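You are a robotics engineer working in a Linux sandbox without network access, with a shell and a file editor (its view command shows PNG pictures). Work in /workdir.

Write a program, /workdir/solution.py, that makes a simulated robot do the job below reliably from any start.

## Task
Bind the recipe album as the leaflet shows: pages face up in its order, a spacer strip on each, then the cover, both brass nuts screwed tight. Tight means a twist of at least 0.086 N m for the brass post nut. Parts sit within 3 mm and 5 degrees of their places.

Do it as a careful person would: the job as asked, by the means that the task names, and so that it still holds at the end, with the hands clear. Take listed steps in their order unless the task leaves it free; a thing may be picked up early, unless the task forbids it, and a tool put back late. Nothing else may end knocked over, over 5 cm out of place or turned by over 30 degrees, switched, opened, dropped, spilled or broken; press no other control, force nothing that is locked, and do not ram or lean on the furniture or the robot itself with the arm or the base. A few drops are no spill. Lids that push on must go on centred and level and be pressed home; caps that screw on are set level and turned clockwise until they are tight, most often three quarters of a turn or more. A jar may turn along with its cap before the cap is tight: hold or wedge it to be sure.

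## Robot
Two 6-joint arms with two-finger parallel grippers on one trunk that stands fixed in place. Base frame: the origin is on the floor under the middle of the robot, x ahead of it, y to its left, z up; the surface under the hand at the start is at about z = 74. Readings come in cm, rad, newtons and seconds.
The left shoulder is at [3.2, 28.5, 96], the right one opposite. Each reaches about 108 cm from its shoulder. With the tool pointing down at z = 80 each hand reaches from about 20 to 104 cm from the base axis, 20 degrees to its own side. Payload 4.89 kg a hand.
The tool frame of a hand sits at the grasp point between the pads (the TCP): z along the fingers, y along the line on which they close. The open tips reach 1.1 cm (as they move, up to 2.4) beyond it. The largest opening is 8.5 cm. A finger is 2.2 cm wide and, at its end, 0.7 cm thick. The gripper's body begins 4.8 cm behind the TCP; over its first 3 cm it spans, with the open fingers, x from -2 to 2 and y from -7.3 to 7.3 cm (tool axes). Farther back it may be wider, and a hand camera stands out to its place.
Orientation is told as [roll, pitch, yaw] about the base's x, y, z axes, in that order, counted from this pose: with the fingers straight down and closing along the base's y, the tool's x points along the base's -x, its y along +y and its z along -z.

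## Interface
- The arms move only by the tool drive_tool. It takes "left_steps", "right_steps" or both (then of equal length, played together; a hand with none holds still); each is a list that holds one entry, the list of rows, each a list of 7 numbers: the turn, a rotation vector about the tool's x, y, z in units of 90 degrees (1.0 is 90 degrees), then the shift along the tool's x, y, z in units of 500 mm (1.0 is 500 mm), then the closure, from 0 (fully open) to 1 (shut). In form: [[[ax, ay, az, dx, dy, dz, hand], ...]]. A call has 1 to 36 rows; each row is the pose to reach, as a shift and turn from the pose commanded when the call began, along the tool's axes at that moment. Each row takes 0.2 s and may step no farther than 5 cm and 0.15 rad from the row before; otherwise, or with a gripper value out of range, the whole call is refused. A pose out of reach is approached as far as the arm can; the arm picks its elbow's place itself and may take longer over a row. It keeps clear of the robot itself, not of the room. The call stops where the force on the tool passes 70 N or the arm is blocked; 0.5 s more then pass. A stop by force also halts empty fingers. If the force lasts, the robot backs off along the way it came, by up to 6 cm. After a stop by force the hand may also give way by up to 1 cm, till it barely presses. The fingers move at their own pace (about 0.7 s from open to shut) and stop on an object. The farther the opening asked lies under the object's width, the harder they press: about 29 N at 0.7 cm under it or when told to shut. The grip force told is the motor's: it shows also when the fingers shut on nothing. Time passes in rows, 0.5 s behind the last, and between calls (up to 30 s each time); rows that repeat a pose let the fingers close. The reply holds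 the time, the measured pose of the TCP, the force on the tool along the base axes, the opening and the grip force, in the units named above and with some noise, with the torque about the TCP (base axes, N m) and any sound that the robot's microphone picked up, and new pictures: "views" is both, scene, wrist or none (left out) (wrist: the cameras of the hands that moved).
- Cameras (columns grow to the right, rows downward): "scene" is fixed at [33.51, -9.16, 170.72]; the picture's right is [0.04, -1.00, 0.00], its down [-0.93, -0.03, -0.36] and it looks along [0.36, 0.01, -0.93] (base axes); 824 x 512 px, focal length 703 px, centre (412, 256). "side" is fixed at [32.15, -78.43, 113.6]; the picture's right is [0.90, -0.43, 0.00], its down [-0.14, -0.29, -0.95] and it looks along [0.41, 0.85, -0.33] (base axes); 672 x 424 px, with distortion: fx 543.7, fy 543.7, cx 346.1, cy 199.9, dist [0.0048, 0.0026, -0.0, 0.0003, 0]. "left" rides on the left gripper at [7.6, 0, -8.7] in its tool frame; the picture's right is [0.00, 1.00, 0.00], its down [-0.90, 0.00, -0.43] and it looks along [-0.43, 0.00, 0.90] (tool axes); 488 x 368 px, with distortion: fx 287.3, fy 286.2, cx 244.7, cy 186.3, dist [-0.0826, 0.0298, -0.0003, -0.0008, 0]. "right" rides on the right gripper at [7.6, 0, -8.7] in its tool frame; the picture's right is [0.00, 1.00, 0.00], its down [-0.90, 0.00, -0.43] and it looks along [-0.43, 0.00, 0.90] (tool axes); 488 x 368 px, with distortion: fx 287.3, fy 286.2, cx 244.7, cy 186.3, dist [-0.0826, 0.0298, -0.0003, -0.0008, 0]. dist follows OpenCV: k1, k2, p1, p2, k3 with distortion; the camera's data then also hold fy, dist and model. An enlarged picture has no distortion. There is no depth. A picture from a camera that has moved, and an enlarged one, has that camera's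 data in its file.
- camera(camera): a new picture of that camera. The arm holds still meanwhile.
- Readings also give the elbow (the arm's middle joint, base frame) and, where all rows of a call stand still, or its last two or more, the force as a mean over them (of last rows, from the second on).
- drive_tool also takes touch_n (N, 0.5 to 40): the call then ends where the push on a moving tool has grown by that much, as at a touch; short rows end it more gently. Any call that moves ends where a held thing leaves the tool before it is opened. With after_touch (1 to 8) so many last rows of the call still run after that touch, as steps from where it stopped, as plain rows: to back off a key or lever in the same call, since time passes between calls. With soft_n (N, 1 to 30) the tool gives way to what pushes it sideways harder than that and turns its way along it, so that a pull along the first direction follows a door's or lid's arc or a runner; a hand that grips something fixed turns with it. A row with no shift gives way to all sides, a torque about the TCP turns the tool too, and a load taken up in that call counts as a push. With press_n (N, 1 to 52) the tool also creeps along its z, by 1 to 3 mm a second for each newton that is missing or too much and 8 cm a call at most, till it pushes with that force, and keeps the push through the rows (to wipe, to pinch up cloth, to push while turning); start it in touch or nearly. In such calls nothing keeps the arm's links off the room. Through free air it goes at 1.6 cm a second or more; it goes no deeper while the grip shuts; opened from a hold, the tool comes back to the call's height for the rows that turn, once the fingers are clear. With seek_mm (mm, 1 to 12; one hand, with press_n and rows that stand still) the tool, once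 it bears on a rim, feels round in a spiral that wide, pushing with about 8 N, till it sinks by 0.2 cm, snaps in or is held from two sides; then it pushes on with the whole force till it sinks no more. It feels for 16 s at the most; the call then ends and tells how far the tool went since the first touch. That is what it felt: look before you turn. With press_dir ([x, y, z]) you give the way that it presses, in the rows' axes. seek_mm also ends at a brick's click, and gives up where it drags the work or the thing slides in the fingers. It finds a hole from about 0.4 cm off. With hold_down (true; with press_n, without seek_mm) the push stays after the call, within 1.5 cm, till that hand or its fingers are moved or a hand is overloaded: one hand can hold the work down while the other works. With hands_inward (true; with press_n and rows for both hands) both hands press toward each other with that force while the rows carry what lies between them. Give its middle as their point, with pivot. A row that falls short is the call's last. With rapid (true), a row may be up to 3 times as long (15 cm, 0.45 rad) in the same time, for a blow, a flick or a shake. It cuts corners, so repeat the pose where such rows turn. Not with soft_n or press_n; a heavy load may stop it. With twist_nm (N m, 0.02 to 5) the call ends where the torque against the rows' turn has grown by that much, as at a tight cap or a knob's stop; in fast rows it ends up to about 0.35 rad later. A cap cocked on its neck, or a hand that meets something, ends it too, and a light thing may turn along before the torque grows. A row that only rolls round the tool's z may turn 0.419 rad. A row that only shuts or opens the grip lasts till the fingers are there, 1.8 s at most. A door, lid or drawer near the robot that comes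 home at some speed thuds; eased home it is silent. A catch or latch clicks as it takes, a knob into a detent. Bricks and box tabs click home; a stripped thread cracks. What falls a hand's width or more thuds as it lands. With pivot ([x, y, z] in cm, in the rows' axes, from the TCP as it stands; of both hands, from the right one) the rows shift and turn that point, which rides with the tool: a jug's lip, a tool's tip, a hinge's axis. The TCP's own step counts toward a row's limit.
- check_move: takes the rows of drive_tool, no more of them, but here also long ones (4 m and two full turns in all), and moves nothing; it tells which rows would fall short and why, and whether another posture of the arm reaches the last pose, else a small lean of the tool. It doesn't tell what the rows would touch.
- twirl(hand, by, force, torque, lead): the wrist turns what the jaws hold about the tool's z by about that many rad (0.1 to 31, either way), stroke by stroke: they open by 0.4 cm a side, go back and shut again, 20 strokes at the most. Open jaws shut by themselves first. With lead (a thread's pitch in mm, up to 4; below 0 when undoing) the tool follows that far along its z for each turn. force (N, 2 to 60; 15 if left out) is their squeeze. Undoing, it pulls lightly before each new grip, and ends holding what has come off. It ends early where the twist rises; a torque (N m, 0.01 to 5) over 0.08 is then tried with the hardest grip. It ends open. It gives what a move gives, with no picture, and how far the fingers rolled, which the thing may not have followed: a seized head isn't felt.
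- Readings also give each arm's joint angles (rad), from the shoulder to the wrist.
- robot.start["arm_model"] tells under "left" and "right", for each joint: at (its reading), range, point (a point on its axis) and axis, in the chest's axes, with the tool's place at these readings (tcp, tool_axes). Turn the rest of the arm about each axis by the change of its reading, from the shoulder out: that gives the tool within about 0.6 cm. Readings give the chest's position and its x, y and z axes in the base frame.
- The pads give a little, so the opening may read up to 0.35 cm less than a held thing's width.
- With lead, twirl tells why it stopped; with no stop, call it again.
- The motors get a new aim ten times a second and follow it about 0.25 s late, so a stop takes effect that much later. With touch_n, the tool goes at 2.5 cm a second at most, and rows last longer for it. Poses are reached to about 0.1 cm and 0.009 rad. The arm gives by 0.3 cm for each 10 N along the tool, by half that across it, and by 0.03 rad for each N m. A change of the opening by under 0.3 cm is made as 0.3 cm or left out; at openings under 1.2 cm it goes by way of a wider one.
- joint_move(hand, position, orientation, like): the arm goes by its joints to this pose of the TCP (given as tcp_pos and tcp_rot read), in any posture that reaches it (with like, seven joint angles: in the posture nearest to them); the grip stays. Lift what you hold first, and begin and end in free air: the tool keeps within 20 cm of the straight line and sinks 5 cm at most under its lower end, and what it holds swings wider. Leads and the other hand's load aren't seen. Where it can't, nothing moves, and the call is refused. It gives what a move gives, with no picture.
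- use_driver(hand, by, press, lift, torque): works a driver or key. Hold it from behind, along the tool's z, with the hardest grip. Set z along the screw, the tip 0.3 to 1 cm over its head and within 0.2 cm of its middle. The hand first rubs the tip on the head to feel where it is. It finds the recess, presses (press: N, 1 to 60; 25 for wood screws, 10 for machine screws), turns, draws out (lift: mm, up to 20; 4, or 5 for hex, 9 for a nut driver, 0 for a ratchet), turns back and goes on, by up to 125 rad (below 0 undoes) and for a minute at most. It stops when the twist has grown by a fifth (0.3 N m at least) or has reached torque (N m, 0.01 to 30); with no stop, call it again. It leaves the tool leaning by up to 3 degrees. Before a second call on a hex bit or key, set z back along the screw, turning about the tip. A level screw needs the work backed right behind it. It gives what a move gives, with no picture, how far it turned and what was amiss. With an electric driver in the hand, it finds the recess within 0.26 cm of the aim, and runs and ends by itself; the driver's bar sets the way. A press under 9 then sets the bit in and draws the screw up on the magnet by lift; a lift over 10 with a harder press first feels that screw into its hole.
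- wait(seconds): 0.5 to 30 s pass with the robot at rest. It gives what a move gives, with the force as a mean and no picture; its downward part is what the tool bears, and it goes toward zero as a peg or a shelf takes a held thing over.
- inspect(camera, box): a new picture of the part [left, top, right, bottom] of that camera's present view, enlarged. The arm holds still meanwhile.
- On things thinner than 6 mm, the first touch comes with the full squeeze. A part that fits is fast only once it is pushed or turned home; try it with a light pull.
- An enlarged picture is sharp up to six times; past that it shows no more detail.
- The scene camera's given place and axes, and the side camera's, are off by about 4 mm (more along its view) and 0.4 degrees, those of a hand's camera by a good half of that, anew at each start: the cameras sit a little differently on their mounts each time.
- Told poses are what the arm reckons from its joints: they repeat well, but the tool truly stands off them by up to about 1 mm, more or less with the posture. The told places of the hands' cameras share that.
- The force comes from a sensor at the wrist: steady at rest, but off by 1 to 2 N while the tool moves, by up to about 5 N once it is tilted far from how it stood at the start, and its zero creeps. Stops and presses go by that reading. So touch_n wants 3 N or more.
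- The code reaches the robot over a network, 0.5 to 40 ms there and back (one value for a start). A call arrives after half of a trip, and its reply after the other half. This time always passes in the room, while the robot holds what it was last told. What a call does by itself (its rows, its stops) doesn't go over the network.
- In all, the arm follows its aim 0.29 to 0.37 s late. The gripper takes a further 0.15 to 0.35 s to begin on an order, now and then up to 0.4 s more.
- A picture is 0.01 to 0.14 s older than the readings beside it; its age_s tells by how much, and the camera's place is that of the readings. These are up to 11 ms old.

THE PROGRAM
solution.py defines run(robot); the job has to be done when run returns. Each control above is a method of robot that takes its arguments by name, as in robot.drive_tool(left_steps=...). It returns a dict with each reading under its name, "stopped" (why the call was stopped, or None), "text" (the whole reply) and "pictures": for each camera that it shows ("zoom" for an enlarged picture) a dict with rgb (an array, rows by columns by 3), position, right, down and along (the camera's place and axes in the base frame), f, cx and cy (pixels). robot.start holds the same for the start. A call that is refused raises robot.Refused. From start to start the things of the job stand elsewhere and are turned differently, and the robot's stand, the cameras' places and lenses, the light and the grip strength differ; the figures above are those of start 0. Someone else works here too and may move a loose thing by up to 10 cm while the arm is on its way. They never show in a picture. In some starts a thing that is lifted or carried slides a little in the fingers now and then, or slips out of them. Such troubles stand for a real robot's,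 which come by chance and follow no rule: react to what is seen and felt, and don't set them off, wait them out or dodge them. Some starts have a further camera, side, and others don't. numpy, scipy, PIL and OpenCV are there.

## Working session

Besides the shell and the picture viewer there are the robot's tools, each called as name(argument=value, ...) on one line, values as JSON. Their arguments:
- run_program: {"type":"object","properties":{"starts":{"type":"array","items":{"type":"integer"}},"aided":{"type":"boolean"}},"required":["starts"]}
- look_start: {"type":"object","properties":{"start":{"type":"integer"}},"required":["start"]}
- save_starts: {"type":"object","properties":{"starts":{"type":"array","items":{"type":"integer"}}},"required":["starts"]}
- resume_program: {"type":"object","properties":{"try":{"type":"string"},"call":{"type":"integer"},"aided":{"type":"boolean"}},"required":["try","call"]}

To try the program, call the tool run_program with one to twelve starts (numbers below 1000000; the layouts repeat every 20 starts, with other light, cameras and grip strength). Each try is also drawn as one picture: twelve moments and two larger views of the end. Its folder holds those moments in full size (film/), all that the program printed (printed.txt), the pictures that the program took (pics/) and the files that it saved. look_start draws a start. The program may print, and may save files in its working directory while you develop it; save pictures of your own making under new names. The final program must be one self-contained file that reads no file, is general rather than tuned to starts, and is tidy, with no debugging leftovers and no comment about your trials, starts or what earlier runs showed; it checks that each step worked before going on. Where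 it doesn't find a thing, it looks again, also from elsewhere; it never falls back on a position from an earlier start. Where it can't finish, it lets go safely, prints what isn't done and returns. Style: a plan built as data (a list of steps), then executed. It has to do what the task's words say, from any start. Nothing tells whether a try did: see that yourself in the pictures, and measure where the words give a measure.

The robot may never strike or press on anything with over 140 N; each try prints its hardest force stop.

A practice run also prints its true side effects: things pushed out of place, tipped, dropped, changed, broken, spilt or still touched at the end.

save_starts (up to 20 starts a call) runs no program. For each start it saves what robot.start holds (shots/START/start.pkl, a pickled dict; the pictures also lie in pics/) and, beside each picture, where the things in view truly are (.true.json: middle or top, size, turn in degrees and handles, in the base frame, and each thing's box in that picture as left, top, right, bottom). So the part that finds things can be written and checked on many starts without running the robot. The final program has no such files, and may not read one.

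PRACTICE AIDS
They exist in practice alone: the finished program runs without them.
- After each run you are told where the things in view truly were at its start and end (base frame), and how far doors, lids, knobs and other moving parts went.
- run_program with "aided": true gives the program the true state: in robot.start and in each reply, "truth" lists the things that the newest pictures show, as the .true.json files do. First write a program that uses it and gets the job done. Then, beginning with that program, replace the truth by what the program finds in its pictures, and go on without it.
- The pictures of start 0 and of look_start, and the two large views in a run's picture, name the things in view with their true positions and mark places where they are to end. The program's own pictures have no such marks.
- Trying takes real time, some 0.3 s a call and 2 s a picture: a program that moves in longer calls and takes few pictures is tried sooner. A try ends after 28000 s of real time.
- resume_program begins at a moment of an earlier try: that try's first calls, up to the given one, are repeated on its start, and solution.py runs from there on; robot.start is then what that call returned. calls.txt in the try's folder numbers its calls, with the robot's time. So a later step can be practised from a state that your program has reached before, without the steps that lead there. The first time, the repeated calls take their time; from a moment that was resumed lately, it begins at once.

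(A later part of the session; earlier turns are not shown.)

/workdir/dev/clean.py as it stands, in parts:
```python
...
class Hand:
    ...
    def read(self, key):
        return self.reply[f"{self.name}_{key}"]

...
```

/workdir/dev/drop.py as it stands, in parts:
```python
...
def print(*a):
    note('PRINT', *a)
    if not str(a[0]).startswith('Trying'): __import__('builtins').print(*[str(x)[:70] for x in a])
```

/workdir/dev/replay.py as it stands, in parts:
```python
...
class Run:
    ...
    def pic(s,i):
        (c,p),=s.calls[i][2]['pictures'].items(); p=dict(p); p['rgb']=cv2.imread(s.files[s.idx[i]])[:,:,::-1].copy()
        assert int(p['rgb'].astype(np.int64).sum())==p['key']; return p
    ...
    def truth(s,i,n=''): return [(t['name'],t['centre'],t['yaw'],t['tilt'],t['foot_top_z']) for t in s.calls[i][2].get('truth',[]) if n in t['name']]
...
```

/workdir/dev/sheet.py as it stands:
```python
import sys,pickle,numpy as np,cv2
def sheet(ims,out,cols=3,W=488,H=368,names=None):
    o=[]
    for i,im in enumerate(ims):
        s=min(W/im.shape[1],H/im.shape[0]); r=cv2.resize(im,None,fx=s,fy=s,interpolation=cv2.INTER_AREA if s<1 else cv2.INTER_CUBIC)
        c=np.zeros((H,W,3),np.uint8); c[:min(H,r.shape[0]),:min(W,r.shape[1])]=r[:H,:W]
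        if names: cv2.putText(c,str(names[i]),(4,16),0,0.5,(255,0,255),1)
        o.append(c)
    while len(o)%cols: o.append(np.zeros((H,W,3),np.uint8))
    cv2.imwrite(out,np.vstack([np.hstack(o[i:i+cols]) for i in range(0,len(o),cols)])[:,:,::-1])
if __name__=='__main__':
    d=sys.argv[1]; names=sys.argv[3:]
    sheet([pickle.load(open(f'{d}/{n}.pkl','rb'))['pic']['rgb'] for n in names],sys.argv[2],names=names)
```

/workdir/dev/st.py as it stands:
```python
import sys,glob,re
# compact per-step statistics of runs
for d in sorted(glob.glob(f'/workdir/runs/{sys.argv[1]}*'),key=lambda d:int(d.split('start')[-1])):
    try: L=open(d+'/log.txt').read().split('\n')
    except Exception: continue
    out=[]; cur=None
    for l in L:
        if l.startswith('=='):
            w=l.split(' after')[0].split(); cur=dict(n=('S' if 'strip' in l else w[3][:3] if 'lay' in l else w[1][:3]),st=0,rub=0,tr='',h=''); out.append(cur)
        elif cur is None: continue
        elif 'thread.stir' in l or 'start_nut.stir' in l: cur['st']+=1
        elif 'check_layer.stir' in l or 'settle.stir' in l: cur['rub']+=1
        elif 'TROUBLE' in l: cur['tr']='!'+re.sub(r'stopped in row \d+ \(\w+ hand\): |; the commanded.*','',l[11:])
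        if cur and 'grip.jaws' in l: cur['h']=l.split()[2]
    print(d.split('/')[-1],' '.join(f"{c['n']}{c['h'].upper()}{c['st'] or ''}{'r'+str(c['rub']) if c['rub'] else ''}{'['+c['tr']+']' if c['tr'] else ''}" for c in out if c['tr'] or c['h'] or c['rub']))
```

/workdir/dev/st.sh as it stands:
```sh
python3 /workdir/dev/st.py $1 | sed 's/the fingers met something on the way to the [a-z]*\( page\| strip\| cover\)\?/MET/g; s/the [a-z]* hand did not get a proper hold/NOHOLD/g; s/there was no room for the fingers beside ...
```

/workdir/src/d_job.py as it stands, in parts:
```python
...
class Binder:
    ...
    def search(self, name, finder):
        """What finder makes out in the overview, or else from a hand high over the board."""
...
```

```bash
cd /workdir && dev/st.sh 027; cat dev/tl.sh; cat dev/lg.sh; cat dev/rec.py
```

```text
027_start19 redL1 SL1 yelR1 SL2 teaL1 SR2 pinL1 SR1 Sr1 covR1 scrL* scrL scrL* scrL
027_start40 redL2 SR1 yelR2 SR2 teaL1 SR1 pinL1 SR1 covR1 scrR* scrR[!LOST] scrR1 scrL* scrL[!LOST] scrL
027_start46 redL1 SL1 yelR1 SL2 teaL1 SR1 pinL1 SR1 covR1 scrL* scr[!NOTTHERE] scrL1 scrR* scrR
027_start54 redL1 SL1 yelR1 SL1 teaL1 SR1 pinL1 SR1 covR1 scrL* scrR scrR* scr[!NOTTHERE] scr[!NOTTHERE] scr[!NOTTHERE] scr[!NOTTHERE] scr[!NOTTHERE]
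027_start62 redL1 SR1 yelR1 SR1 teaL1 SR1 pinL1 SR1 covR[!LOST] covR[!NOHOLD] covR[!NOHOLD] covR[!NOHOLD] covR[!NOHOLD] covR[!NOHOLD]
027_start64 redL1 SL1 yelR1 SL1 teaL1 SR1 pinL3 SR1 covR1 scrR* scr[!NOTTHERE] scrR4 scrR* scrL
027_start65 redL2 SL1 yelR2 SL1 teaL1 SR1 pinL2 SR1 covR1 sear1 scrR* scrR1 scrL* scr[!NOTTHERE] scr[!NOTTHERE] scr[!NOTTHERE] scr[!NOTTHERE] scr[!NOTTHERE]
027_start66 redL1 SL2 Sr1 yelR1 SL3 teaL1 SR2 pinL1 SR1 Sr1 covR1 scrL* scrR scr[!NOTTHERE] scrR* scrL
027_start68 redL1 SL1 yelR1 SL1 teaL1 SR1 pinL1 SR1 covR1 scrL* scrL scrL* scrL
027_start74 redL1 SL1 Sr1 yelR1 SL2 teaL[!LOST] teaL4[!the teal page did not go over the posts] teaL4[!the teal page did not go over the posts] teaL[!LOST] teaL5 SR3 Sr1 pinL1 SR1 covR1 scrL* scrL scrR* scr[!NOTTHERE] scrR
027_start75 redL3 sear1 SL1 Sr1 yelR1 SL1 teaL1 SR2 pinL2 SR1 covR1 scrL* scrR scrL* scrL
027_start78 redL1 SR1 yelR1 SR1 teaL1 SR2 pinL1 SR1 covR1 scrR* scrR scrL* scr[!NOTTHERE] scrL
#!/bin/bash
# tl.sh RUN STEPPATTERN [grep]
sed -n "/== $2/,\$p" /workdir/runs/$1/log.txt | grep "${3:-^==\|TROUBLE\|take_sheet.feel\|slide_clear.[fm]\|grip.jaws\|locate_sheet}" | sed 's/ T\[[^]]*\]//; s/stopped in //; s/(\(left\|right\) hand): the force on the tool changed.*/touch/; s/, /,/g; s/ clock.*//' | cut -c1-150 | head -${4:-30}
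#!/bin/bash
# lg.sh RUN FROMPATTERN [lines]
sed -n "/$2/,\$p" /workdir/runs/$1/log.txt | grep -v ' camera \| inspect \|park' | sed 's/ T\[[^]]*\]//; s/stopped in //; s/(\(left\|right\) hand): the force on the tool changed.*/touch/; s/, /,/g' | cut -c1-170 | head -${3:-40}


# ======== development recorder
import pickle, time, sys, traceback, copy
np.set_printoptions(precision=2, suppress=True, linewidth=200)
LOG = []
def note(*a):
    LOG.append(' '.join(str(x) for x in a))
def P(pose):
    return 'None' if pose is None else f"{pose[:3,3]} r{np.degrees(Rotation.from_matrix(pose[:3,:3]).as_rotvec()).round(1)}"
class Rec:
    def __init__(s, robot):
        s.r = robot; s.Refused = robot.Refused; s.start = robot.start; s.calls = [('start', {}, s.slim(robot.start))]; s.t0 = time.time(); s.clock = 0
    def slim(s, rep):
        d = dict(rep); d['pictures'] = {c: dict({k: v for k, v in p.items() if k != 'rgb'}, png=cv2.imencode('.png', p['rgb'], [cv2.IMWRITE_PNG_COMPRESSION, 1])[1].tobytes() if KEEP else None, key=int(np.asarray(p['rgb'], np.int64).sum())) for c, p in rep.get('pictures', {}).items()}
        return d
    def __getattr__(s, name):
        def call(**kw):
            who = [f.name for f in traceback.extract_stack()[:-1] if f.name not in ('<genexpr>', 'w', 'drive', 'travel', '<dictcomp>', '<listcomp>')][-2:]
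            try: rep = getattr(s.r, name)(**kw)
            except s.Refused as e:
                note('  REFUSED', name, who, e); s.calls.append((name, kw, str(e))); raise
            s.calls.append((name, kw, s.slim(rep))); s.clock = rep.get('clock', s.clock)
            h = kw.get('hand') or next((k[:-6] for k in kw if k.endswith('_steps')), None)
            if h and h + '_tcp_pos' in rep:
                note(f"  #{len(s.calls)-1} {rep['clock']} {h[0]} {'.'.join(who)} p{rep[h+'_tcp_pos']} r{rep[h+'_tcp_rot']} F{rep[h+'_contact_force']} T{rep[h+'_wrist_torque']} op {rep[h+'_opening']}", ('STOP ' + rep['stopped'][:150]) if rep['stopped'] else '')
            elif name in ('camera', 'inspect'): note(f"  #{len(s.calls)-1} {name} {kw['camera']} {who[0]}")
            return rep
        return call
KEEP = False
def wrap(owner, name, show):
    f = owner[name] if isinstance(owner, dict) else getattr(owner, name)
    def w(*a, **k):
        r = f(*a, **k)
        try: note('    >', name, show(r, *a))
        except Exception as e: note('    >', name, 'show failed', e)
        return r
    if isinstance(owner, dict): owner[name] = w
    else: setattr(owner, name, w)
G = globals()
wrap(G, 'fit_sheet', lambda r, v, k, g, s: f"{k.name} zs{s[2]} {P(r[1])} guess {P(g)} share {r[0]:.2f}")
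wrap(G, 'locate_sheet', lambda r, *a: P(r))
wrap(G, 'locate_nut', lambda r, v, n: 'None' if r is None else f"{r[:3,3]} axis {r[:3,2]} near {n}")
wrap(G, 'refit_nut', lambda r, v, n, s: f"{None if r is None else r[:3,3]} guess {n[:3,3]} share {fit_nut([v], n, np.append(s, [1e-3] * 3))[0]:.2f}")
wrap(G, 'locate_leaflet', lambda r, *a: P(r))
wrap(Binder, 'fit_album', lambda r, b, c, *a: f"{P(b.album)} mount {P(c.mount)}")
wrap(Binder, 'feel_height', lambda r, b, h, x, y, e: f"y {y} felt {r:.2f} expected {e:.2f}")
wrap(Binder, 'overview', lambda r, b: P(b.board))
wrap(Binder, 'loose_nuts', lambda r, *a: np.array(r).round(1).tolist())
wrap(Binder, 'plan_grasp', lambda r, *a: 'None' if r is None else f"{r[0][:3,3]} ypr {np.degrees(tool_angles(r[0])).round()} w {r[1]}")
_execute = execute
STATES = {}
def state_of(b):
    d = {k: copy.deepcopy(v) for k, v in vars(b).items() if k not in ('robot', 'hands', 'scene', 'working', 'other_holds')}
    cam = lambda c: (c.mount.copy(), c.grey.copy())
    return dict(b=d, scene=cam(b.scene), hands={n: (cam(h.camera), h.album_z) for n, h in b.hands.items()})
def execute(binder, plan):
    def logged(step):
        def action(b, *a):
            n = len(b.robot.calls) - 1
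            note(f"== {step.aim} after call {n} clock {b.robot.clock} real {time.time()-b.robot.t0:.0f}"); STATES[n] = (step.aim, state_of(b))
            try: return step.action(b, *a)
            except Trouble as e: note('!! TROUBLE', e); raise
        return step._replace(action=action)
    return _execute(binder, [logged(s) for s in dev_plan(plan)])
def dev_plan(plan): return plan
_run = run
def dev_run(robot): _run(robot)
def run(robot):
    rec = Rec(robot)
    try: dev_run(rec)
    except Exception: note(traceback.format_exc()); print(traceback.format_exc()[-200:])
    finally:
        print('clock', rec.clock, 'real', round(time.time() - rec.t0), 'calls', len(rec.calls))
        if 'REPLAY' not in G:
            open('log.txt', 'w').write('\n'.join(LOG)); pickle.dump(dict(calls=rec.calls, states=STATES), open('rec.pkl', 'wb'))
```

```bash
cd /workdir && dev/lg.sh 027_start62 '== lay the cover' 75; ls runs/027_start62/pics | tail -8
```

```text
== lay the cover after call 327 clock 488.2 real 617
  #328 489.4 r rise.move p[66.01,-5.85,83.5] r[0.0,0.0,1.566] F[-0.3,-0.2,-0.2] op 0.0 
    > overview [63.05 -9.08 75.1 ] r[0. 0. 0.]
  #331 497.4 r sight_posts.move p[64.25,-9.17,83.53] r[0.003,0.001,1.566] F[-0.3,-0.4,0.2] op 8.5 
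  #332 498.4 r sight_posts.move p[64.06,-9.09,81.76] r[0.003,0.001,1.566] F[-0.4,-0.6,0.2] op 8.5 
    > fit_album [63.97 -9.04 76.54] r[ 0.   0.  -0.3] mount [-0.02  0.1  -0.3 ] r[-0.2  0.1  0. ]
  #336 499.5 r rise.move p[64.04,-9.11,83.55] r[0.003,0.001,1.566] F[-0.1,-0.4,0.0] op 8.5 
  #337 501.7 r examine_sheet.move p[56.21,-31.93,84.2] r[0.001,0.0,1.566] F[-0.2,-0.1,0.0] op 8.5 
  #339 502.9 r examine_sheet.move p[63.34,-31.92,84.18] r[0.003,0.001,1.567] F[-0.6,-0.2,0.2] op 8.5 
    > fit_sheet title cover zs1.0 [ 63.55 -32.13  76.17] r[-0.   0.6 -0.2] guess [ 63.55 -32.08  76.2 ] r[0. 0. 0.] share 0.91
    > locate_sheet [ 63.55 -32.13  76.17] r[-0.   0.6 -0.2]
    > fit_sheet title cover zs0.02 [ 63.54 -32.13  76.15] r[ 0.   0.  -0.1] guess [ 63.55 -32.13  76.14] r[ 0.   0.  -0.2] share 0.95
  #341 504.4 r approach.jaws p[63.34,-31.93,84.18] r[0.003,0.001,1.567] F[-0.8,-0.3,0.2] op 6.4 
  #342 505.4 r approach.move p[63.53,-32.19,84.19] r[0.003,0.001,1.567] F[-0.5,0.2,0.2] op 6.4 
  #343 506.8 r approach.move p[63.52,-32.19,79.22] r[0.003,0.001,1.567] F[-0.6,-0.1,0.5] op 6.4 
  #344 508.8 r approach.feel p[63.52,-32.18,77.71] r[0.003,0.001,1.567] F[-0.1,0.0,0.2] op 6.4 
  #345 510.0 r grip.jaws p[63.52,-32.18,77.73] r[0.003,0.001,1.567] F[-0.5,-0.2,0.8] op 5.39 
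  #346 511.6 r rise.move p[63.51,-32.19,82.58] r[0.003,0.001,1.567] F[-0.7,-0.2,-0.5] op 5.39 
  #347 513.6 r examine_hold.move p[72.68,-14.24,82.51] r[0.004,0.004,1.559] F[-0.7,-0.6,0.1] op 5.39 
    > fit_sheet title cover zs0.1 [ 72.75 -14.16  80.92] r[-0.2  0.2 -0.7] guess [ 72.7  -14.2   80.93] r[-0.1  0.1 -0.6] share 0.92
  #349 515.3 r thread.move p[63.95,-9.16,82.32] r[0.0,0.004,1.559] F[-0.3,-0.3,0.4] op 4.3 STOP row 7 (right hand): the held thing left the tool; the commanded pose is no
!! TROUBLE the move was row 7 (right hand): the held thing left the tool
PRINT Trying to lay the cover: the move was row 7 (right hand): the held thing left the tool.
  #350 516.5 r release.jaws p[63.96,-9.15,82.31] r[0.002,0.004,1.559] F[-0.2,-0.2,-0.2] op 5.21 
== lay the cover after call 350 clock 516.5 real 657
  #351 517.5 r rise.move p[63.95,-9.17,83.57] r[0.002,0.004,1.559] F[-0.3,0.0,-0.1] op 5.21 
    > overview [63.05 -9.08 75.1 ] r[0. 0. 0.]
  #354 525.1 r examine_sheet.move p[59.54,-10.29,84.19] r[0.003,0.005,1.567] F[-0.1,-0.6,0.5] op 8.5 
  #356 526.3 r examine_sheet.move p[66.45,-10.37,84.17] r[0.003,0.004,1.567] F[-0.9,-0.4,0.4] op 8.5 
    > fit_sheet title cover zs1.0 [65.15 -6.85 77.69] r[-0.7 25.2 -1.3] guess [64.95 -6.88 76.2 ] r[0.  0.  1.5] share 0.49
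    > fit_sheet title cover zs1.0 [65.17 -7.56 78.83] r[ -8.5 -15.9   0.4] guess [64.95 -8.28 77.7 ] r[0.  0.  1.5] share 0.41
    > fit_sheet title cover zs1.0 [65.14 -9.99 79.65] r[  0.3 -17.6  -1.1] guess [ 65.15 -10.08  79.7 ] r[0. 0. 0.] share 0.91
    > locate_sheet [65.14 -9.99 79.65] r[  0.3 -17.6  -1.1]
  #358 528.0 r approach.jaws p[66.44,-10.37,84.19] r[0.002,0.004,1.567] F[-0.4,-0.8,0.3] op 6.4 
  #359 529.4 r approach.move p[64.27,-10.12,84.2] r[-0.311,-0.004,1.545] F[0.1,-0.1,2.0] op 6.4 
  #360 530.4 r approach.move p[64.25,-9.98,82.53] r[-0.309,-0.004,1.545] F[-0.5,0.2,1.5] op 6.4 
  #361 532.4 r approach.feel p[64.67,-9.99,81.33] r[-0.307,-0.004,1.545] F[-1.2,-0.2,2.4] op 6.44 STOP row 7 touch
  #362 533.4 r approach.move p[64.67,-9.99,81.31] r[-0.307,-0.004,1.545] F[-0.4,0.2,3.8] op 6.44 
  #363 534.8 r grip.jaws p[64.63,-9.97,81.64] r[-0.311,-0.004,1.545] F[-4.2,-0.1,11.7] op 4.58 
!! TROUBLE the right hand did not get a proper hold
PRINT Trying to lay the cover: the right hand did not get a proper hold.
  #364 536.5 r release.jaws p[64.65,-10.0,81.61] r[-0.307,-0.003,1.544] F[-0.3,0.2,1.2] op 5.53 
== lay the cover after call 364 clock 536.5 real 715
  #365 537.5 r rise.move p[64.71,-10.01,83.12] r[-0.309,-0.003,1.544] F[-0.2,0.3,1.4] op 5.53 
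    > overview [63.05 -9.08 75.1 ] r[0. 0. 0.]
  #368 545.2 r examine_sheet.move p[59.45,-10.37,84.16] r[0.002,0.002,1.569] F[-0.7,-0.8,0.2] op 8.5 
  #370 546.4 r examine_sheet.move p[66.37,-10.45,84.14] r[0.002,0.005,1.569] F[-0.3,-0.4,0.1] op 8.5 
    > fit_sheet title cover zs1.0 [65.14 -7.11 78.04] r[-6.3 17.4 -1.2] guess [64.95 -7.08 76.2 ] r[0. 0. 3.] share 0.36
    > fit_sheet title cover zs1.0 [65.14 -8.13 78.14] r[-3.5 20.4 -1. ] guess [64.95 -8.28 77.7 ] r[0.  0.  1.5] share 0.40
    > fit_sheet title cover zs1.0 [ 65.16 -10.    79.69] r[  0.  -15.8  -0.3] guess [ 65.15 -10.08  79.7 ] r[0. 0. 0.] share 0.79
    > fit_sheet title cover zs1.0 [65.1  -4.81 77.15] r[-13.   19.   -2.2] guess [64.75 -5.38 75.21] r[-11.5   0.3   3. ] share 0.27
    > fit_sheet title cover zs1.0 [65.14 -8.84 78.21] r[ 0.2 21.1 -0.3] guess [65.15 -8.13 76.64] r[11.5 -0.3  3. ] share 0.45
    > fit_sheet title cover zs1.0 [65.44 -6.21 76.33] r[  0.9 -46.5  -0.6] guess [65.24 -6.08 75.73] r[ -0.9 -22.9   4.4] share 0.37
    > fit_sheet title cover zs1.0 [65.15 -7.04 78.17] r[-2.4 20.2 -0.8] guess [65.06 -7.88 76.75] r[ 0.6 22.9  3. ] share 0.36
    > fit_sheet title cover zs1.0 [65.13 -7.27 77.92] r[-8.  19.  -1.6] guess [64.95 -6.95 77.02] r[-11.5   0.3   3. ] share 0.35
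    > fit_sheet title cover zs1.0 [65.13 -8.33 79.32] r[ -7.6 -13.8   0.7] guess [65.15 -8.72 79.38] r[-11.5   0.1   1.5] share 0.41
    > fit_sheet title cover zs1.0 [ 65.16 -10.    79.7 ] r[ -0.  -15.4  -0.3] guess [65.15 -9.5  77.86] r[11.5  0.   0. ] share 0.79
    > fit_sheet title cover zs1.0 [ 65.16 -10.    79.69] r[  0.  -15.8  -0.3] guess [ 65.15 -10.87  79.58] r[11.5  0.   0. ] share 0.79
    > fit_sheet title cover zs1.0 [65.09 -7.48 78.93] r[-10.6 -13.3   1.2] guess [65.24 -7.08 77.23] r[ -0.6 -22.9   3. ] share 0.42
    > fit_sheet title cover zs1.0 [ 65.15 -10.    79.73] r[ -0.3 -13.9  -0.3] guess [65.06 -9.48 79.15] r[  0.  -22.9   0. ] share 0.84
    > locate_sheet [ 65.15 -10.    79.73] r[ -0.3 -13.9  -0.3]
  #372 549.0 r approach.jaws p[66.38,-10.4,84.17] r[0.0,0.005,1.569] F[-0.4,-0.4,0.4] op 6.44 
  #373 550.2 r approach.move p[64.46,-7.54,84.13] r[-0.241,0.009,1.558] F[0.5,-0.6,1.1] op 6.44 
  #374 551.2 r approach.move p[64.45,-7.55,82.57] r[-0.241,0.009,1.558] F[0.0,-0.1,2.3] op 6.44 
  #375 553.0 r approach.feel p[64.84,-7.63,81.22] r[-0.241,0.009,1.558] F[-0.4,0.2,2.2] op 6.44 
  #376 555.2 r grip.jaws p[64.94,-7.63,81.75] r[-0.241,0.007,1.56] F[0.2,0.0,3.5] op 4.2 STOP row 1 (right hand): the held thing left the tool; the commanded pose is now 
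!! TROUBLE the right hand did not get a proper hold
PRINT Trying to lay the cover: the right hand did not get a proper hold.
  #377 556.2 r release.jaws p[64.95,-7.63,81.68] r[-0.241,0.007,1.56] F[-0.7,0.2,1.1] op 5.11 
== lay the cover after call 377 clock 556.2 real 749
  #378 557.2 r rise.move p[64.91,-7.65,83.5] r[-0.241,0.007,1.56] F[0.1,0.4,1.1] op 5.11 
    > overview [63.05 -9.08 75.1 ] r[0. 0. 0.]
  #381 565.1 r examine_sheet.move p[59.07,-10.25,84.16] r[0.002,0.005,1.567] F[-0.2,-0.9,0.3] op 8.5 
  #383 566.3 r examine_sheet.move p[66.03,-10.29,84.14] r[0.002,0.004,1.567] F[-0.7,-0.7,0.0] op 8.5 
    > fit_sheet title cover zs1.0 [64.94 -7.02 77.68] r[-4.3 20.4 -1.1] guess [64.85 -7.08 76.2 ] r[0. 0. 3.] share 0.42
436_right.json
436_right.png
445_scene.json
445_scene.png
447_right.json
447_right.png
449_right.json
449_right.png
```

```bash
cd /workdir && dev/tl.sh 027_start62 'lay the cover' '^==\|approach.feel\|grip.jaws\|locate_sheet' 40; python3 - <<'P'
from PIL import Image
import glob
fs=sorted(glob.glob('runs/027_start62/pics/*_right.png'))[-10:]
print(fs)
ims=[Image.open(f) for f in (fs[0],fs[1],fs[-2],fs[-1])]
W=Image.new('RGB',(976,736))
for i,im in enumerate(ims): W.paste(im,((i%2)*488,(i//2)*368))
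W.save('/tmp/v.png')
P
```

```text
== lay the cover after call 327
    > locate_sheet [ 63.55 -32.13  76.17] r[-0.   0.6 -0.2]
  #344 508.8 r approach.feel p[63.52,-32.18,77.71] r[0.003,0.001,1.567] F[-0.1,0.0,0.2] op 6.4 
  #345 510.0 r grip.jaws p[63.52,-32.18,77.73] r[0.003,0.001,1.567] F[-0.5,-0.2,0.8] op 5.39 
== lay the cover after call 350
    > locate_sheet [65.14 -9.99 79.65] r[  0.3 -17.6  -1.1]
  #361 532.4 r approach.feel p[64.67,-9.99,81.33] r[-0.307,-0.004,1.545] F[-1.2,-0.2,2.4] op 6.44 STOP row 7 touch
  #363 534.8 r grip.jaws p[64.63,-9.97,81.64] r[-0.311,-0.004,1.545] F[-4.2,-0.1,11.7] op 4.58 
== lay the cover after call 364
    > locate_sheet [ 65.15 -10.    79.73] r[ -0.3 -13.9  -0.3]
  #375 553.0 r approach.feel p[64.84,-7.63,81.22] r[-0.241,0.009,1.558] F[-0.4,0.2,2.2] op 6.44 
  #376 555.2 r grip.jaws p[64.94,-7.63,81.75] r[-0.241,0.007,1.56] F[0.2,0.0,3.5] op 4.2 STOP row 1 (right hand): the held thing left the tool; the co
== lay the cover after call 377
    > locate_sheet [64.92 -9.99 79.58] r[  0.1 -15.9  -0.3]
  #388 572.2 r approach.feel p[64.53,-12.42,81.08] r[-0.276,0.0,1.562] F[-1.1,0.4,3.7] op 6.44 
  #389 573.8 r grip.jaws p[64.5,-12.38,81.67] r[-0.283,-0.002,1.562] F[-5.1,-0.3,16.0] op 4.27 
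== lay the cover after call 390
    > locate_sheet [64.92 -9.97 79.55] r[  0.2 -15.7  -0.6]
  #401 591.5 r approach.feel p[64.49,-10.01,81.0] r[-0.274,0.0,1.56] F[-0.6,0.1,2.3] op 6.44 
  #402 592.7 r grip.jaws p[64.37,-9.96,81.52] r[-0.276,-0.001,1.562] F[-6.9,-1.2,12.6] op 4.44 
== lay the cover after call 403
    > locate_sheet [65.55 -9.96 79.64] r[  0.4 -18.7  -0.7]
  #414 610.7 r approach.feel p[65.05,-7.61,81.38] r[-0.319,-0.005,1.558] F[-0.9,0.2,2.8] op 6.4 STOP row 7 touch
  #416 614.1 r grip.jaws p[65.18,-7.59,81.88] r[-0.323,-0.003,1.557] F[4.2,-0.7,9.7] op 4.38 STOP row 1 (right hand): the held thing left the tool; th
== take the hands clear after call 417
['runs/027_start62/pics/394_right.png', 'runs/027_start62/pics/396_right.png', 'runs/027_start62/pics/408_right.png', 'runs/027_start62/pics/410_right.png', 'runs/027_start62/pics/421_right.png', 'runs/027_start62/pics/423_right.png', 'runs/027_start62/pics/434_right.png', 'runs/027_start62/pics/436_right.png', 'runs/027_start62/pics/447_right.png', 'runs/027_start62/pics/449_right.png']
```

View /tmp/v.png

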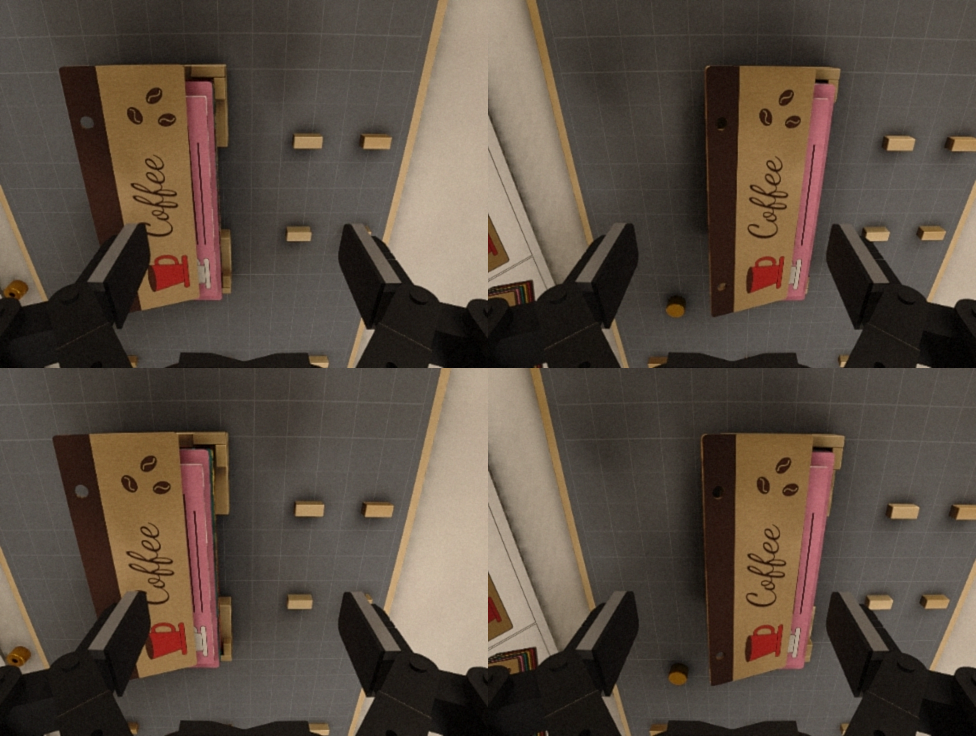

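```bash
cd /workdir && dev/tl.sh 027_start74 'lay the teal' '^==\|TROUBLE\|approach.feel\|grip.jaws\|locate_sheet\|zs0.1\|lower_to\|fit_album\|left the tool' 62 | sed 's/guess.*share/share/'
```

```text
== lay the teal page after call 204
    > fit_album [69.07  1.   76.55] r[ 0.   0.  -0.3] mount [-0.02  0.17  0.27] r[ 0.  0. -0.]
    > locate_sheet [58.32 24.03 76.15] r[ 0.2  0.5 -0.1]
  #221 355.2 l approach.feel p[58.34,24.09,77.72] r[-0.003,0.004,-1.571] F[0.0,0.0,0.6] op 6.4 
  #222 357.3 l grip.jaws p[58.35,24.09,77.73] r[-0.003,0.004,-1.571] F[0.2,0.0,1.0] op 5.4 
  #224 361.2 l examine_hold.move p[77.79,5.99,82.52] r[-0.007,0.007,-1.571] F[-0.1,0.1,0.5] op 4.32 STOP row 8 (left hand): the held thing left the to
!! TROUBLE the move was row 8 (left hand): the held thing left the tool
PRINT Trying to lay the teal page: the move was row 8 (left hand): the held thing left the tool.
== lay the teal page after call 225
    > locate_sheet [74.71  9.83 76.45] r[ 1.  22.2 -3.1]
  #236 379.6 l approach.feel p[74.81,9.83,78.72] r[-0.389,0.011,-1.623] F[0.0,1.2,2.2] op 4.32 
  #237 381.6 l grip.jaws p[74.86,9.83,78.82] r[-0.388,0.009,-1.623] F[2.7,1.7,3.8] op 3.28 
    > fit_sheet teal page zs0.1 [77.74  6.19 81.58] r[-0.7  0.1  1.2] share 0.85
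    > fit_album [69.28  1.2  76.51] r[0. 0. 1.] mount [-0.02  0.17  0.27] r[ 0.  0. -0.]
  #244 389.7 l lower_to.feel p[68.62,1.18,82.16] r[0.0,0.015,-1.548] F[0.1,-0.3,1.0] op 3.28 STOP row 9 touch
  #246 393.9 l lower_to.feel p[68.53,1.16,82.18] r[-0.005,0.014,-1.548] F[0.0,-0.4,2.1] op 3.28 STOP row 3 touch
  #248 398.1 l lower_to.feel p[68.51,1.2,82.17] r[-0.005,0.014,-1.548] F[0.0,-0.6,1.9] op 3.28 STOP row 3 touch
  #250 402.3 l lower_to.feel p[68.54,1.19,82.18] r[-0.005,0.014,-1.55] F[-0.9,-0.1,2.2] op 3.28 STOP row 3 touch
  #252 406.6 l lower_to.feel p[68.5,1.21,82.18] r[-0.005,0.016,-1.55] F[-1.2,-0.3,1.7] op 3.28 STOP row 3 touch
!! TROUBLE the teal page did not go over the posts
== lay the teal page after call 256
    > locate_sheet [74.67  9.74 76.35] r[-0.5 19.8 -1.2]
  #267 431.5 l approach.feel p[74.7,12.16,78.62] r[-0.347,-0.007,-1.586] F[-0.5,1.7,3.8] op 4.28 
  #268 433.0 l grip.jaws p[74.77,12.16,78.83] r[-0.344,-0.009,-1.587] F[2.2,1.3,6.7] op 3.32 
    > fit_sheet teal page zs0.1 [77.66  6.24 81.42] r[-0.7 -0.2  1.4] share 0.85
    > fit_album [69.65  1.94 76.51] r[0. 0. 1.] mount [-0.02  0.17  0.27] r[ 0.  0. -0.]
  #275 440.3 l lower_to.feel p[68.89,4.28,82.19] r[-0.002,0.021,-1.55] F[-0.5,0.1,2.0] op 3.32 STOP row 8 touch
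  #277 444.6 l lower_to.feel p[68.84,4.25,82.18] r[-0.002,0.019,-1.55] F[-0.3,0.2,2.1] op 3.32 STOP row 3 touch
  #279 448.8 l lower_to.feel p[68.87,4.32,82.17] r[-0.002,0.021,-1.55] F[0.2,-0.3,2.4] op 3.32 STOP row 3 touch
  #281 453.0 l lower_to.feel p[68.89,4.3,82.18] r[-0.002,0.021,-1.55] F[0.0,-0.3,1.7] op 3.32 STOP row 3 touch
  #283 457.2 l lower_to.feel p[68.89,4.31,82.17] r[-0.002,0.023,-1.55] F[-0.5,-0.1,2.1] op 3.28 STOP row 3 touch
!! TROUBLE the teal page did not go over the posts
== lay the teal page after call 287
    > locate_sheet [74.51  9.81 76.46] r[-0.3 20.2  0.1]
  #298 481.8 l approach.feel p[74.51,12.22,78.72] r[-0.355,-0.007,-1.569] F[0.4,1.6,1.4] op 4.32 
  #299 484.1 l grip.jaws p[74.55,12.22,78.86] r[-0.352,-0.009,-1.567] F[1.7,0.6,4.2] op 3.32 
  #300 485.4 l rise.move p[74.51,12.23,83.39] r[-0.353,-0.007,-1.569] F[-0.8,1.3,0.6] op 2.2 STOP row 4 (left hand): the held thing left the tool; the
!! TROUBLE the move was row 4 (left hand): the held thing left the tool
PRINT Trying to lay the teal page: the move was row 4 (left hand): the held thing left the tool.
== lay the teal page after call 301
    > locate_sheet [74.31  9.81 76.5 ] r[ 0.2 23.4  0.1]
  #312 503.8 l approach.feel p[74.41,9.72,78.77] r[-0.407,0.002,-1.571] F[-0.4,1.4,1.5] op 4.32 
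  #313 505.7 l grip.jaws p[74.45,9.72,78.88] r[-0.408,0.002,-1.571] F[-0.3,1.6,3.9] op 3.28 
    > fit_sheet teal page zs0.1 [77.55  6.11 81.63] r[-0.5  0.1  0.7] share 0.85
    > fit_album [69.19  1.17 76.51] r[0. 0. 1.] mount [-0.02  0.17  0.27] r[ 0.  0. -0.]
  #320 513.4 l lower_to.feel p[68.47,1.1,82.18] r[0.0,0.002,-1.557] F[-0.5,-0.1,0.5] op 3.28 STOP row 9 touch
  #322 517.7 l lower_to.feel p[68.4,1.07,82.16] r[0.0,0.0,-1.555] F[-0.2,-0.3,1.7] op 3.28 STOP row 4 touch
  #324 522.7 l lower_to.feel p[68.39,1.11,81.41] r[-0.002,0.002,-1.557] F[-1.2,-0.4,0.1] op 3.28 
  #326 526.9 l lower_to.feel p[68.42,1.08,81.3] r[-0.002,0.003,-1.559] F[-1.0,-0.8,0.8] op 3.28 STOP row 3 touch
  #329 532.5 l lower_to.feel p[68.36,1.07,81.27] r[-0.002,0.005,-1.552] F[-0.9,-0.4,1.2] op 3.28 STOP row 5 touch
  #332 537.9 l lower_to.feel p[68.5,1.07,81.34] r[-0.002,0.004,-1.551] F[-1.5,-0.2,1.3] op 3.28 STOP row 4 touch
== seat the teal page after call 336
== lay a strip on the teal page after call 342
    > fit_album [69.17  1.14 76.51] r[ 0.   0.  -0.1] mount [-0.01 -0.19  0.21] r[-0.1  0.2  0.1]
    > locate_sheet [ 60.6  -21.99  76.15] r[ 0.1  0.5 -0.1]
  #359 575.7 r approach.feel p[60.56,-21.99,78.09] r[0.002,-0.003,1.569] F[-0.3,-0.8,0.7] op 2.36 
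  #360 577.0 r grip.jaws p[60.56,-21.99,78.1] r[0.002,-0.003,1.569] F[-0.2,-1.0,0.4] op 1.4 
    > fit_sheet spacer strip zs0.1 [75.88 -3.82 80.97] r[ 0.  -0.1 -0.1] share 0.95
  #365 585.7 r lower_to.feel p[71.15,1.16,81.24] r[0.002,-0.003,1.569] F[0.5,-1.1,0.7] op 1.4 
  #367 590.2 r lower_to.feel p[71.12,1.17,80.88] r[0.002,-0.003,1.569] F[0.1,-0.8,1.0] op 1.4 STOP row 5 touch
  #370 595.8 r lower_to.feel p[71.12,1.18,80.88] r[0.002,-0.003,1.569] F[-0.1,-0.6,1.2] op 1.4 STOP row 4 touch
  #373 601.5 r lower_to.feel p[71.13,1.2,80.86] r[0.002,-0.003,1.569] F[0.1,-1.5,1.7] op 1.4 STOP row 5 touch
```

```bash
cd /workdir && grep -n "#23[89]\|#24[0-3] \|#27[0-4] \|overview \[" runs/027_start74/log.txt | cut -c1-130 | sed -n 6,26p; cat dev/replay.py
```

```text
111:    > overview [68.08  1.03 75.07] r[0. 0. 0.]
174:    > overview [68.08  1.03 75.07] r[0. 0. 0.]
220:    > overview [68.08  1.03 75.07] r[0. 0. 0.]
268:    > overview [68.08  1.03 75.07] r[0. 0. 0.]
297:    > overview [68.08  1.03 75.07] r[0. 0. 0.]
309:  #238 383.2 l rise.move p[74.8, 9.82, 83.9] r[-0.389, 0.01, -1.623] F[0.5, 1.3, 0.3] T[-0.18, 0.05, 0.1] op 3.28 
310:  #239 385.1 l examine_hold.move p[77.01, 6.21, 83.93] r[-0.003, 0.002, -1.548] F[-0.1, 0.3, 0.2] T[-0.04, -0.03, -0.02] op 3.
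311:  #240 camera left examine_hold
313:  #241 camera left post_sightings
314:  #242 inspect left post_sightings
316:  #243 387.3 l thread.move p[68.61, 1.21, 82.96] r[-0.004, 0.016, -1.548] F[-0.1, 0.3, 0.5] T[-0.02, 0.0, -0.02] op 3.28 
336:    > overview [68.08  1.03 75.07] r[0. 0. 0.]
350:  #270 436.1 l examine_hold.move p[76.87, 8.59, 83.77] r[0.002, 0.007, -1.548] F[-0.3, 0.0, -0.2] T[0.02, -0.05, -0.02] op 3.3
351:  #271 camera left examine_hold
353:  #272 camera left post_sightings
354:  #273 inspect left post_sightings
356:  #274 438.2 l thread.move p[68.9, 4.28, 83.03] r[-0.001, 0.023, -1.55] F[0.1, -0.2, 0.5] T[0.05, 0.0, -0.01] op 3.32 
376:    > overview [68.08  1.03 75.07] r[0. 0. 0.]
396:    > overview [68.08  1.03 75.07] r[0. 0. 0.]
447:    > overview [68.08  1.03 75.07] r[0. 0. 0.]
508:    > overview [68.08  1.03 75.07] r[0. 0. 0.]
import sys,pickle,glob,json,time; sys.path.insert(0,'dev')
exec(open('dev/clean.py').read())
from sheet import sheet
np.set_printoptions(precision=2,suppress=True,linewidth=160)
class Run:
    def __init__(s,name):
        s.dir=glob.glob(f'runs/{name}*')[0] if not glob.glob(f'runs/{name}') else f'runs/{name}'
        d=pickle.load(open(s.dir+'/rec.pkl','rb')); s.calls,s.states=d['calls'],d['states']
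        s.files=[f for f in sorted(glob.glob(s.dir+'/pics/*.png'),key=lambda f:int(f.split('/')[-1].split('_')[0])) if not f.split('/')[-1].startswith('000')]
        s.idx={}; k=0
        for i,(n,kw,r) in enumerate(s.calls):
            if n in('camera','inspect') and not isinstance(r,str): s.idx[i]=k; k+=1
    def pic(s,i):
        (c,p),=s.calls[i][2]['pictures'].items(); p=dict(p); p['rgb']=cv2.imread(s.files[s.idx[i]])[:,:,::-1].copy()
        assert int(p['rgb'].astype(np.int64).sum())==p['key']; return p
    def state(s,i): return s.states[max(k for k in s.states if k<=i)][1]
    def view(s,i,at=None):
        name=s.calls[i][1]['camera']; cam=Camera(None,name)
        if s.states:
            st=s.state(at or i)
            if name!='side': cam.mount,cam.grey=st['scene'] if name=='scene' else st['hands'][name][0]
        return View(s.pic(i),cam)
    def truth(s,i,n=''): return [(t['name'],t['centre'],t['yaw'],t['tilt'],t['foot_top_z']) for t in s.calls[i][2].get('truth',[]) if n in t['name']]
def draw(v,kind,pose,k=2,span=0.16):
    im=cv2.resize(v.rgb.astype(np.uint8),None,fx=k,fy=k,interpolation=cv2.INTER_CUBIC)
    if pose is None: return im
    pts,out=sheet_outline(kind,pose,v.eye); off,cl=sheet_edges(v,kind,pose,pts,out,span)
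    for p,c in zip(v.pixels(carried(pose,pts+off[:,None]*out)),cl): cv2.circle(im,tuple(((p+.5)*k-.5).round().astype(int).tolist()),2,(0,255,0) if c else (255,0,255),-1)
    for y in (-5,5):
        for p in v.pixels(carried(pose,rings([(0.3,0)],16)+(kind.holes,y,0))): cv2.circle(im,tuple(((p+.5)*k-.5).round().astype(int).tolist()),0,(0,255,255),-1)
    return im
```

```bash
cd /workdir && cat dev/sheet.py | head -20; python3 - <<'P'
exec(open('dev/replay.py').read())
R=Run('027_start74')
print(R.truth(242,'back'), R.truth(241))
ims=[R.pic(i)['rgb'] for i in (241,242,272,273)]
ims=[cv2.resize(i,(488,368)) for i in ims]
cv2.imwrite('/tmp/v.png',np.vstack([np.hstack(ims[:2]),np.hstack(ims[2:])])[:,:,::-1])
P
```

```text
import sys,pickle,numpy as np,cv2
def sheet(ims,out,cols=3,W=488,H=368,names=None):
    o=[]
    for i,im in enumerate(ims):
        s=min(W/im.shape[1],H/im.shape[0]); r=cv2.resize(im,None,fx=s,fy=s,interpolation=cv2.INTER_AREA if s<1 else cv2.INTER_CUBIC)
        c=np.zeros((H,W,3),np.uint8); c[:min(H,r.shape[0]),:min(W,r.shape[1])]=r[:H,:W]
        if names: cv2.putText(c,str(names[i]),(4,16),0,0.5,(255,0,255),1)
        o.append(c)
    while len(o)%cols: o.append(np.zeros((H,W,3),np.uint8))
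    cv2.imwrite(out,np.vstack([np.hstack(o[i:i+cols]) for i in range(0,len(o),cols)])[:,:,::-1])
if __name__=='__main__':
    d=sys.argv[1]; names=sys.argv[3:]
    sheet([pickle.load(open(f'{d}/{n}.pkl','rb'))['pic']['rgb'] for n in names],sys.argv[2],names=names)
[('album back cover', [69.0, 1.0, 77.9], -90.0, 0, [76.3, 79.6])] [('red recipe page', [69.0, 1.0, 76.8], -90.0, 0, [76.5, 77.0]), ('spacer strip', [71.0, 1.0, 76.9], -90.0, 0, [76.8, 77.1]), ('yellow recipe page', [69.0, 1.0, 77.3], -90.0, 0, [77.0, 77.5]), ('spacer strip', [71.0, 1.0, 77.4], -90.0, 0, [77.2, 77.5]), ('teal recipe page', [77.7, 6.2, 81.6], -89.0, 1, [81.2, 82.0]), ('spacer strip', [60.5, -22.0, 76.0], -90.0, 0, [75.9, 76.2]), ('pink recipe page', [68.0, 24.0, 76.1], -90.0, 0, [75.9, 76.4]), ('spacer strip', [56.0, -22.0, 76.0], -90.0, 0, [75.9, 76.2]), ('album title cover', [68.5, -22.0, 76.0], -90.0, 0, [75.9, 76.1]), ('brass post nut', [71.9, 12.0, 75.6], 50.0, 0, [75.1, 76.2]), ('brass post nut', [75.4, -0.8, 75.6], -80.0, 0, [75.1, 76.2]), ('album back cover', [69.0, 1.0, 77.9], -90.0, 0, [76.3, 79.6]), ('grey project board', [68.0, 1.0, 75.5], -90.0, 0, [74.0, 77.0]), ('album leaflet', [95.6, 10.2, 87.3], -91.0, 0, [74.0, 100.5])]
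```

View /tmp/v.png

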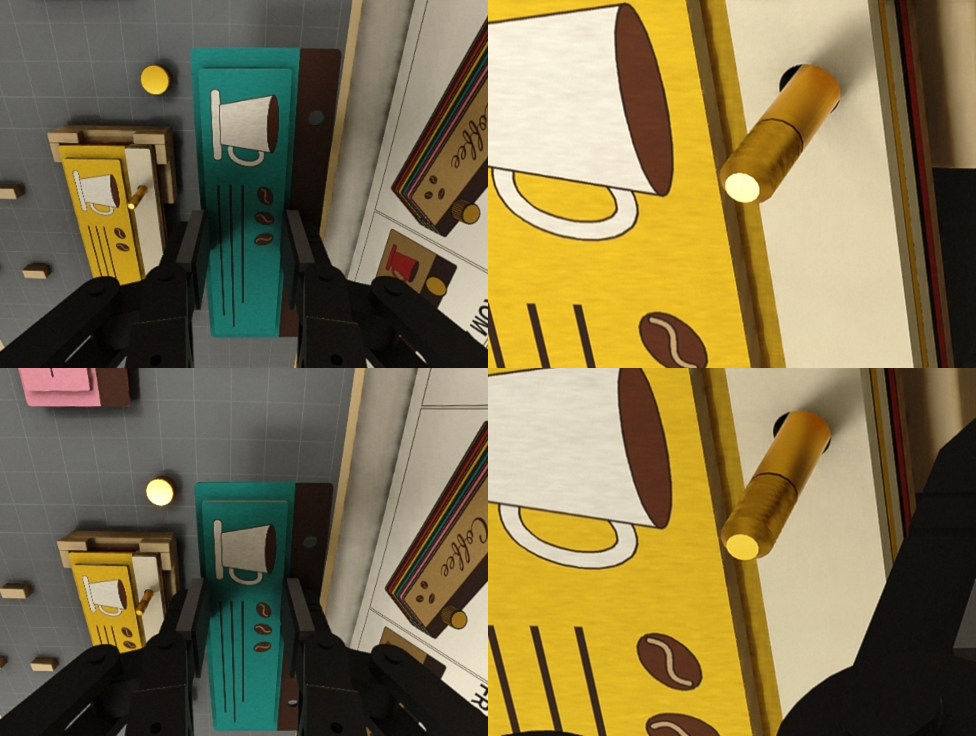

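```bash
cd /workdir; for r in 65 54; do dev/tl.sh 027_start$r 'screw a nut onto the left' 'loose_nuts\|locate_nut' 12; done; for r in 46 64 66 74 78; do echo $r; grep -B1 -h 'TROUBLE the nut is not where' runs/027_start$r/log.txt | grep locate_nut | cut -c1-100;  grep -h 'loose_nuts' runs/027_start$r/log.txt | cut -c17-110 | tr '\n' ' '; echo; done
```

```text
    > loose_nuts [[79.3,0.2,75.1]]
    > locate_nut [79.61 -0.02 74.53] axis [-0.01  0.    1.  ] near [79.3   0.23 75.13]
    > loose_nuts []
    > loose_nuts [[68.3,5.2,75.1]]
    > locate_nut None
    > loose_nuts []
    > loose_nuts [[68.3,5.2,75.1]]
    > locate_nut None
    > loose_nuts []
    > loose_nuts [[68.3,5.2,75.1]]
    > locate_nut None
    > loose_nuts []
    > loose_nuts [[75.5,-0.9,75.2]]
    > locate_nut [75.41 -0.8  75.59] axis [-0.06 -0.01  1.  ] near [75.54 -0.87 75.24]
    > loose_nuts []
    > loose_nuts [[70.9,1.1,75.2]]
    > locate_nut None
    > loose_nuts []
    > loose_nuts [[70.9,1.1,75.2]]
    > locate_nut None
    > loose_nuts []
    > loose_nuts [[71.0,1.1,75.2]]
    > locate_nut None
    > loose_nuts []
46
 [[69.4, 2.8, 75.2], [75.6, -5.6, 75.2]]  [[69.3, 2.3, 75.2], [75.7, -5.6, 75.2]]  [[71.2, 11.8, 75.2], [75.7, -5.6, 75.2]]  [[75.6, -5.6, 75.2]]  [[73.8, -3.4, 75.2]]  [] 
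64
    > locate_nut None
 [[63.4, -9.7, 75.2], [79.7, 9.4, 75.2]]  [[66.2, -6.8, 75.2], [79.7, 9.3, 75.2]]  [[79.7, 9.4, 75.2], [66.2, -6.7, 75.2]]  [[66.2, -6.8, 75.2], [38.9, -0.3, 75.2]]  [[38.8, -0.4, 75.2], [66.2, -6.7, 75.2]]  [[64.9, -10.2, 75.2]]  [[62.5, -8.9, 75.2]]  [[38.9, -0.2, 75.2]]  [[38.8, 0.4, 75.2]]  [[38.9, 0.7, 75.2]]  [] 
66
 [[69.2, 2.5, 75.3], [75.3, -6.0, 75.3]]  [[71.1, -2.9, 75.3], [75.3, -6.0, 75.3]]  [[75.3, -6.0, 75.3]]  [[73.8, -0.9, 75.3]]  [[67.5, 3.4, 75.3]]  [[39.1, -0.0, 75.3]]  [[39.0, 0.3, 75.3]]  [] 
74
 [[72.1, 12.0, 75.3], [75.5, -0.8, 75.3]]  [[72.1, 10.9, 75.3], [75.5, -0.8, 75.3]]  [[75.5, -0.8, 75.3]]  [[74.2, 1.2, 75.3]]  [[77.8, -3.0, 75.3]]  [] 
78
 [[90.8, 13.4, 75.3], [88.1, -9.7, 75.3]]  [[90.8, 13.2, 75.3], [82.6, -9.6, 75.3]]  [[90.8, 13.2, 75.3], [49.0, 0.5, 75.3]]  [[90.8, 13.2, 75.3], [48.8, 0.6, 75.3]]  [[90.8, 13.4, 75.3]]  [[78.8, 9.3, 75.3]]  [[84.2, 2.9, 75.3]]  [[49.1, 0.2, 75.3]]  [[49.7, 0.8, 75.3]]  [[49.7, 0.8, 75.3]]  [] 
```

```bash
cd /workdir && for r in 65 46 64 66 74 78; do echo $r; grep -B4 -h 'TROUBLE the nut is not where' runs/027_start$r/log.txt | grep 'inspect\|refit\|locate' | cut -c1-110 | head -2; done; python3 - <<'P'
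exec(open('dev/replay.py').read())
import re
ims=[];names=[]
for r in (65,46,66,74,78,64):
    R=Run(f'027_start{r}'); L=open(R.dir+'/log.txt').read().split('\n')
    k=next(i for i,l in enumerate(L) if 'TROUBLE the nut is not where' in l)
    ins=[int(re.search(r'#(\d+)',l)[1]) for l in L[:k] if ' inspect ' in l][-2:]
    for i in (ins if r in (65,64) else ins[1:]): ims.append(R.pic(i)['rgb']); names.append(f'{r} {i}')
sheet(ims,'/tmp/v.png',cols=4,W=300,H=226,names=names)
P
```

```text
65
  #548 inspect left examine_nut
    > locate_nut None
46
  #407 inspect left take_nut
    > refit_nut None guess [68.94  2.28 75.61] share 0.00
64
  #401 inspect right examine_nut
    > locate_nut None
66
  #501 inspect right take_nut
    > refit_nut None guess [75.23 -5.63 75.62] share 0.00
74
  #629 inspect left take_nut
    > refit_nut None guess [74.03  1.26 75.66] share 0.00
78
  #532 inspect left take_nut
    > refit_nut None guess [78.54  9.07 75.56] share 0.00
```

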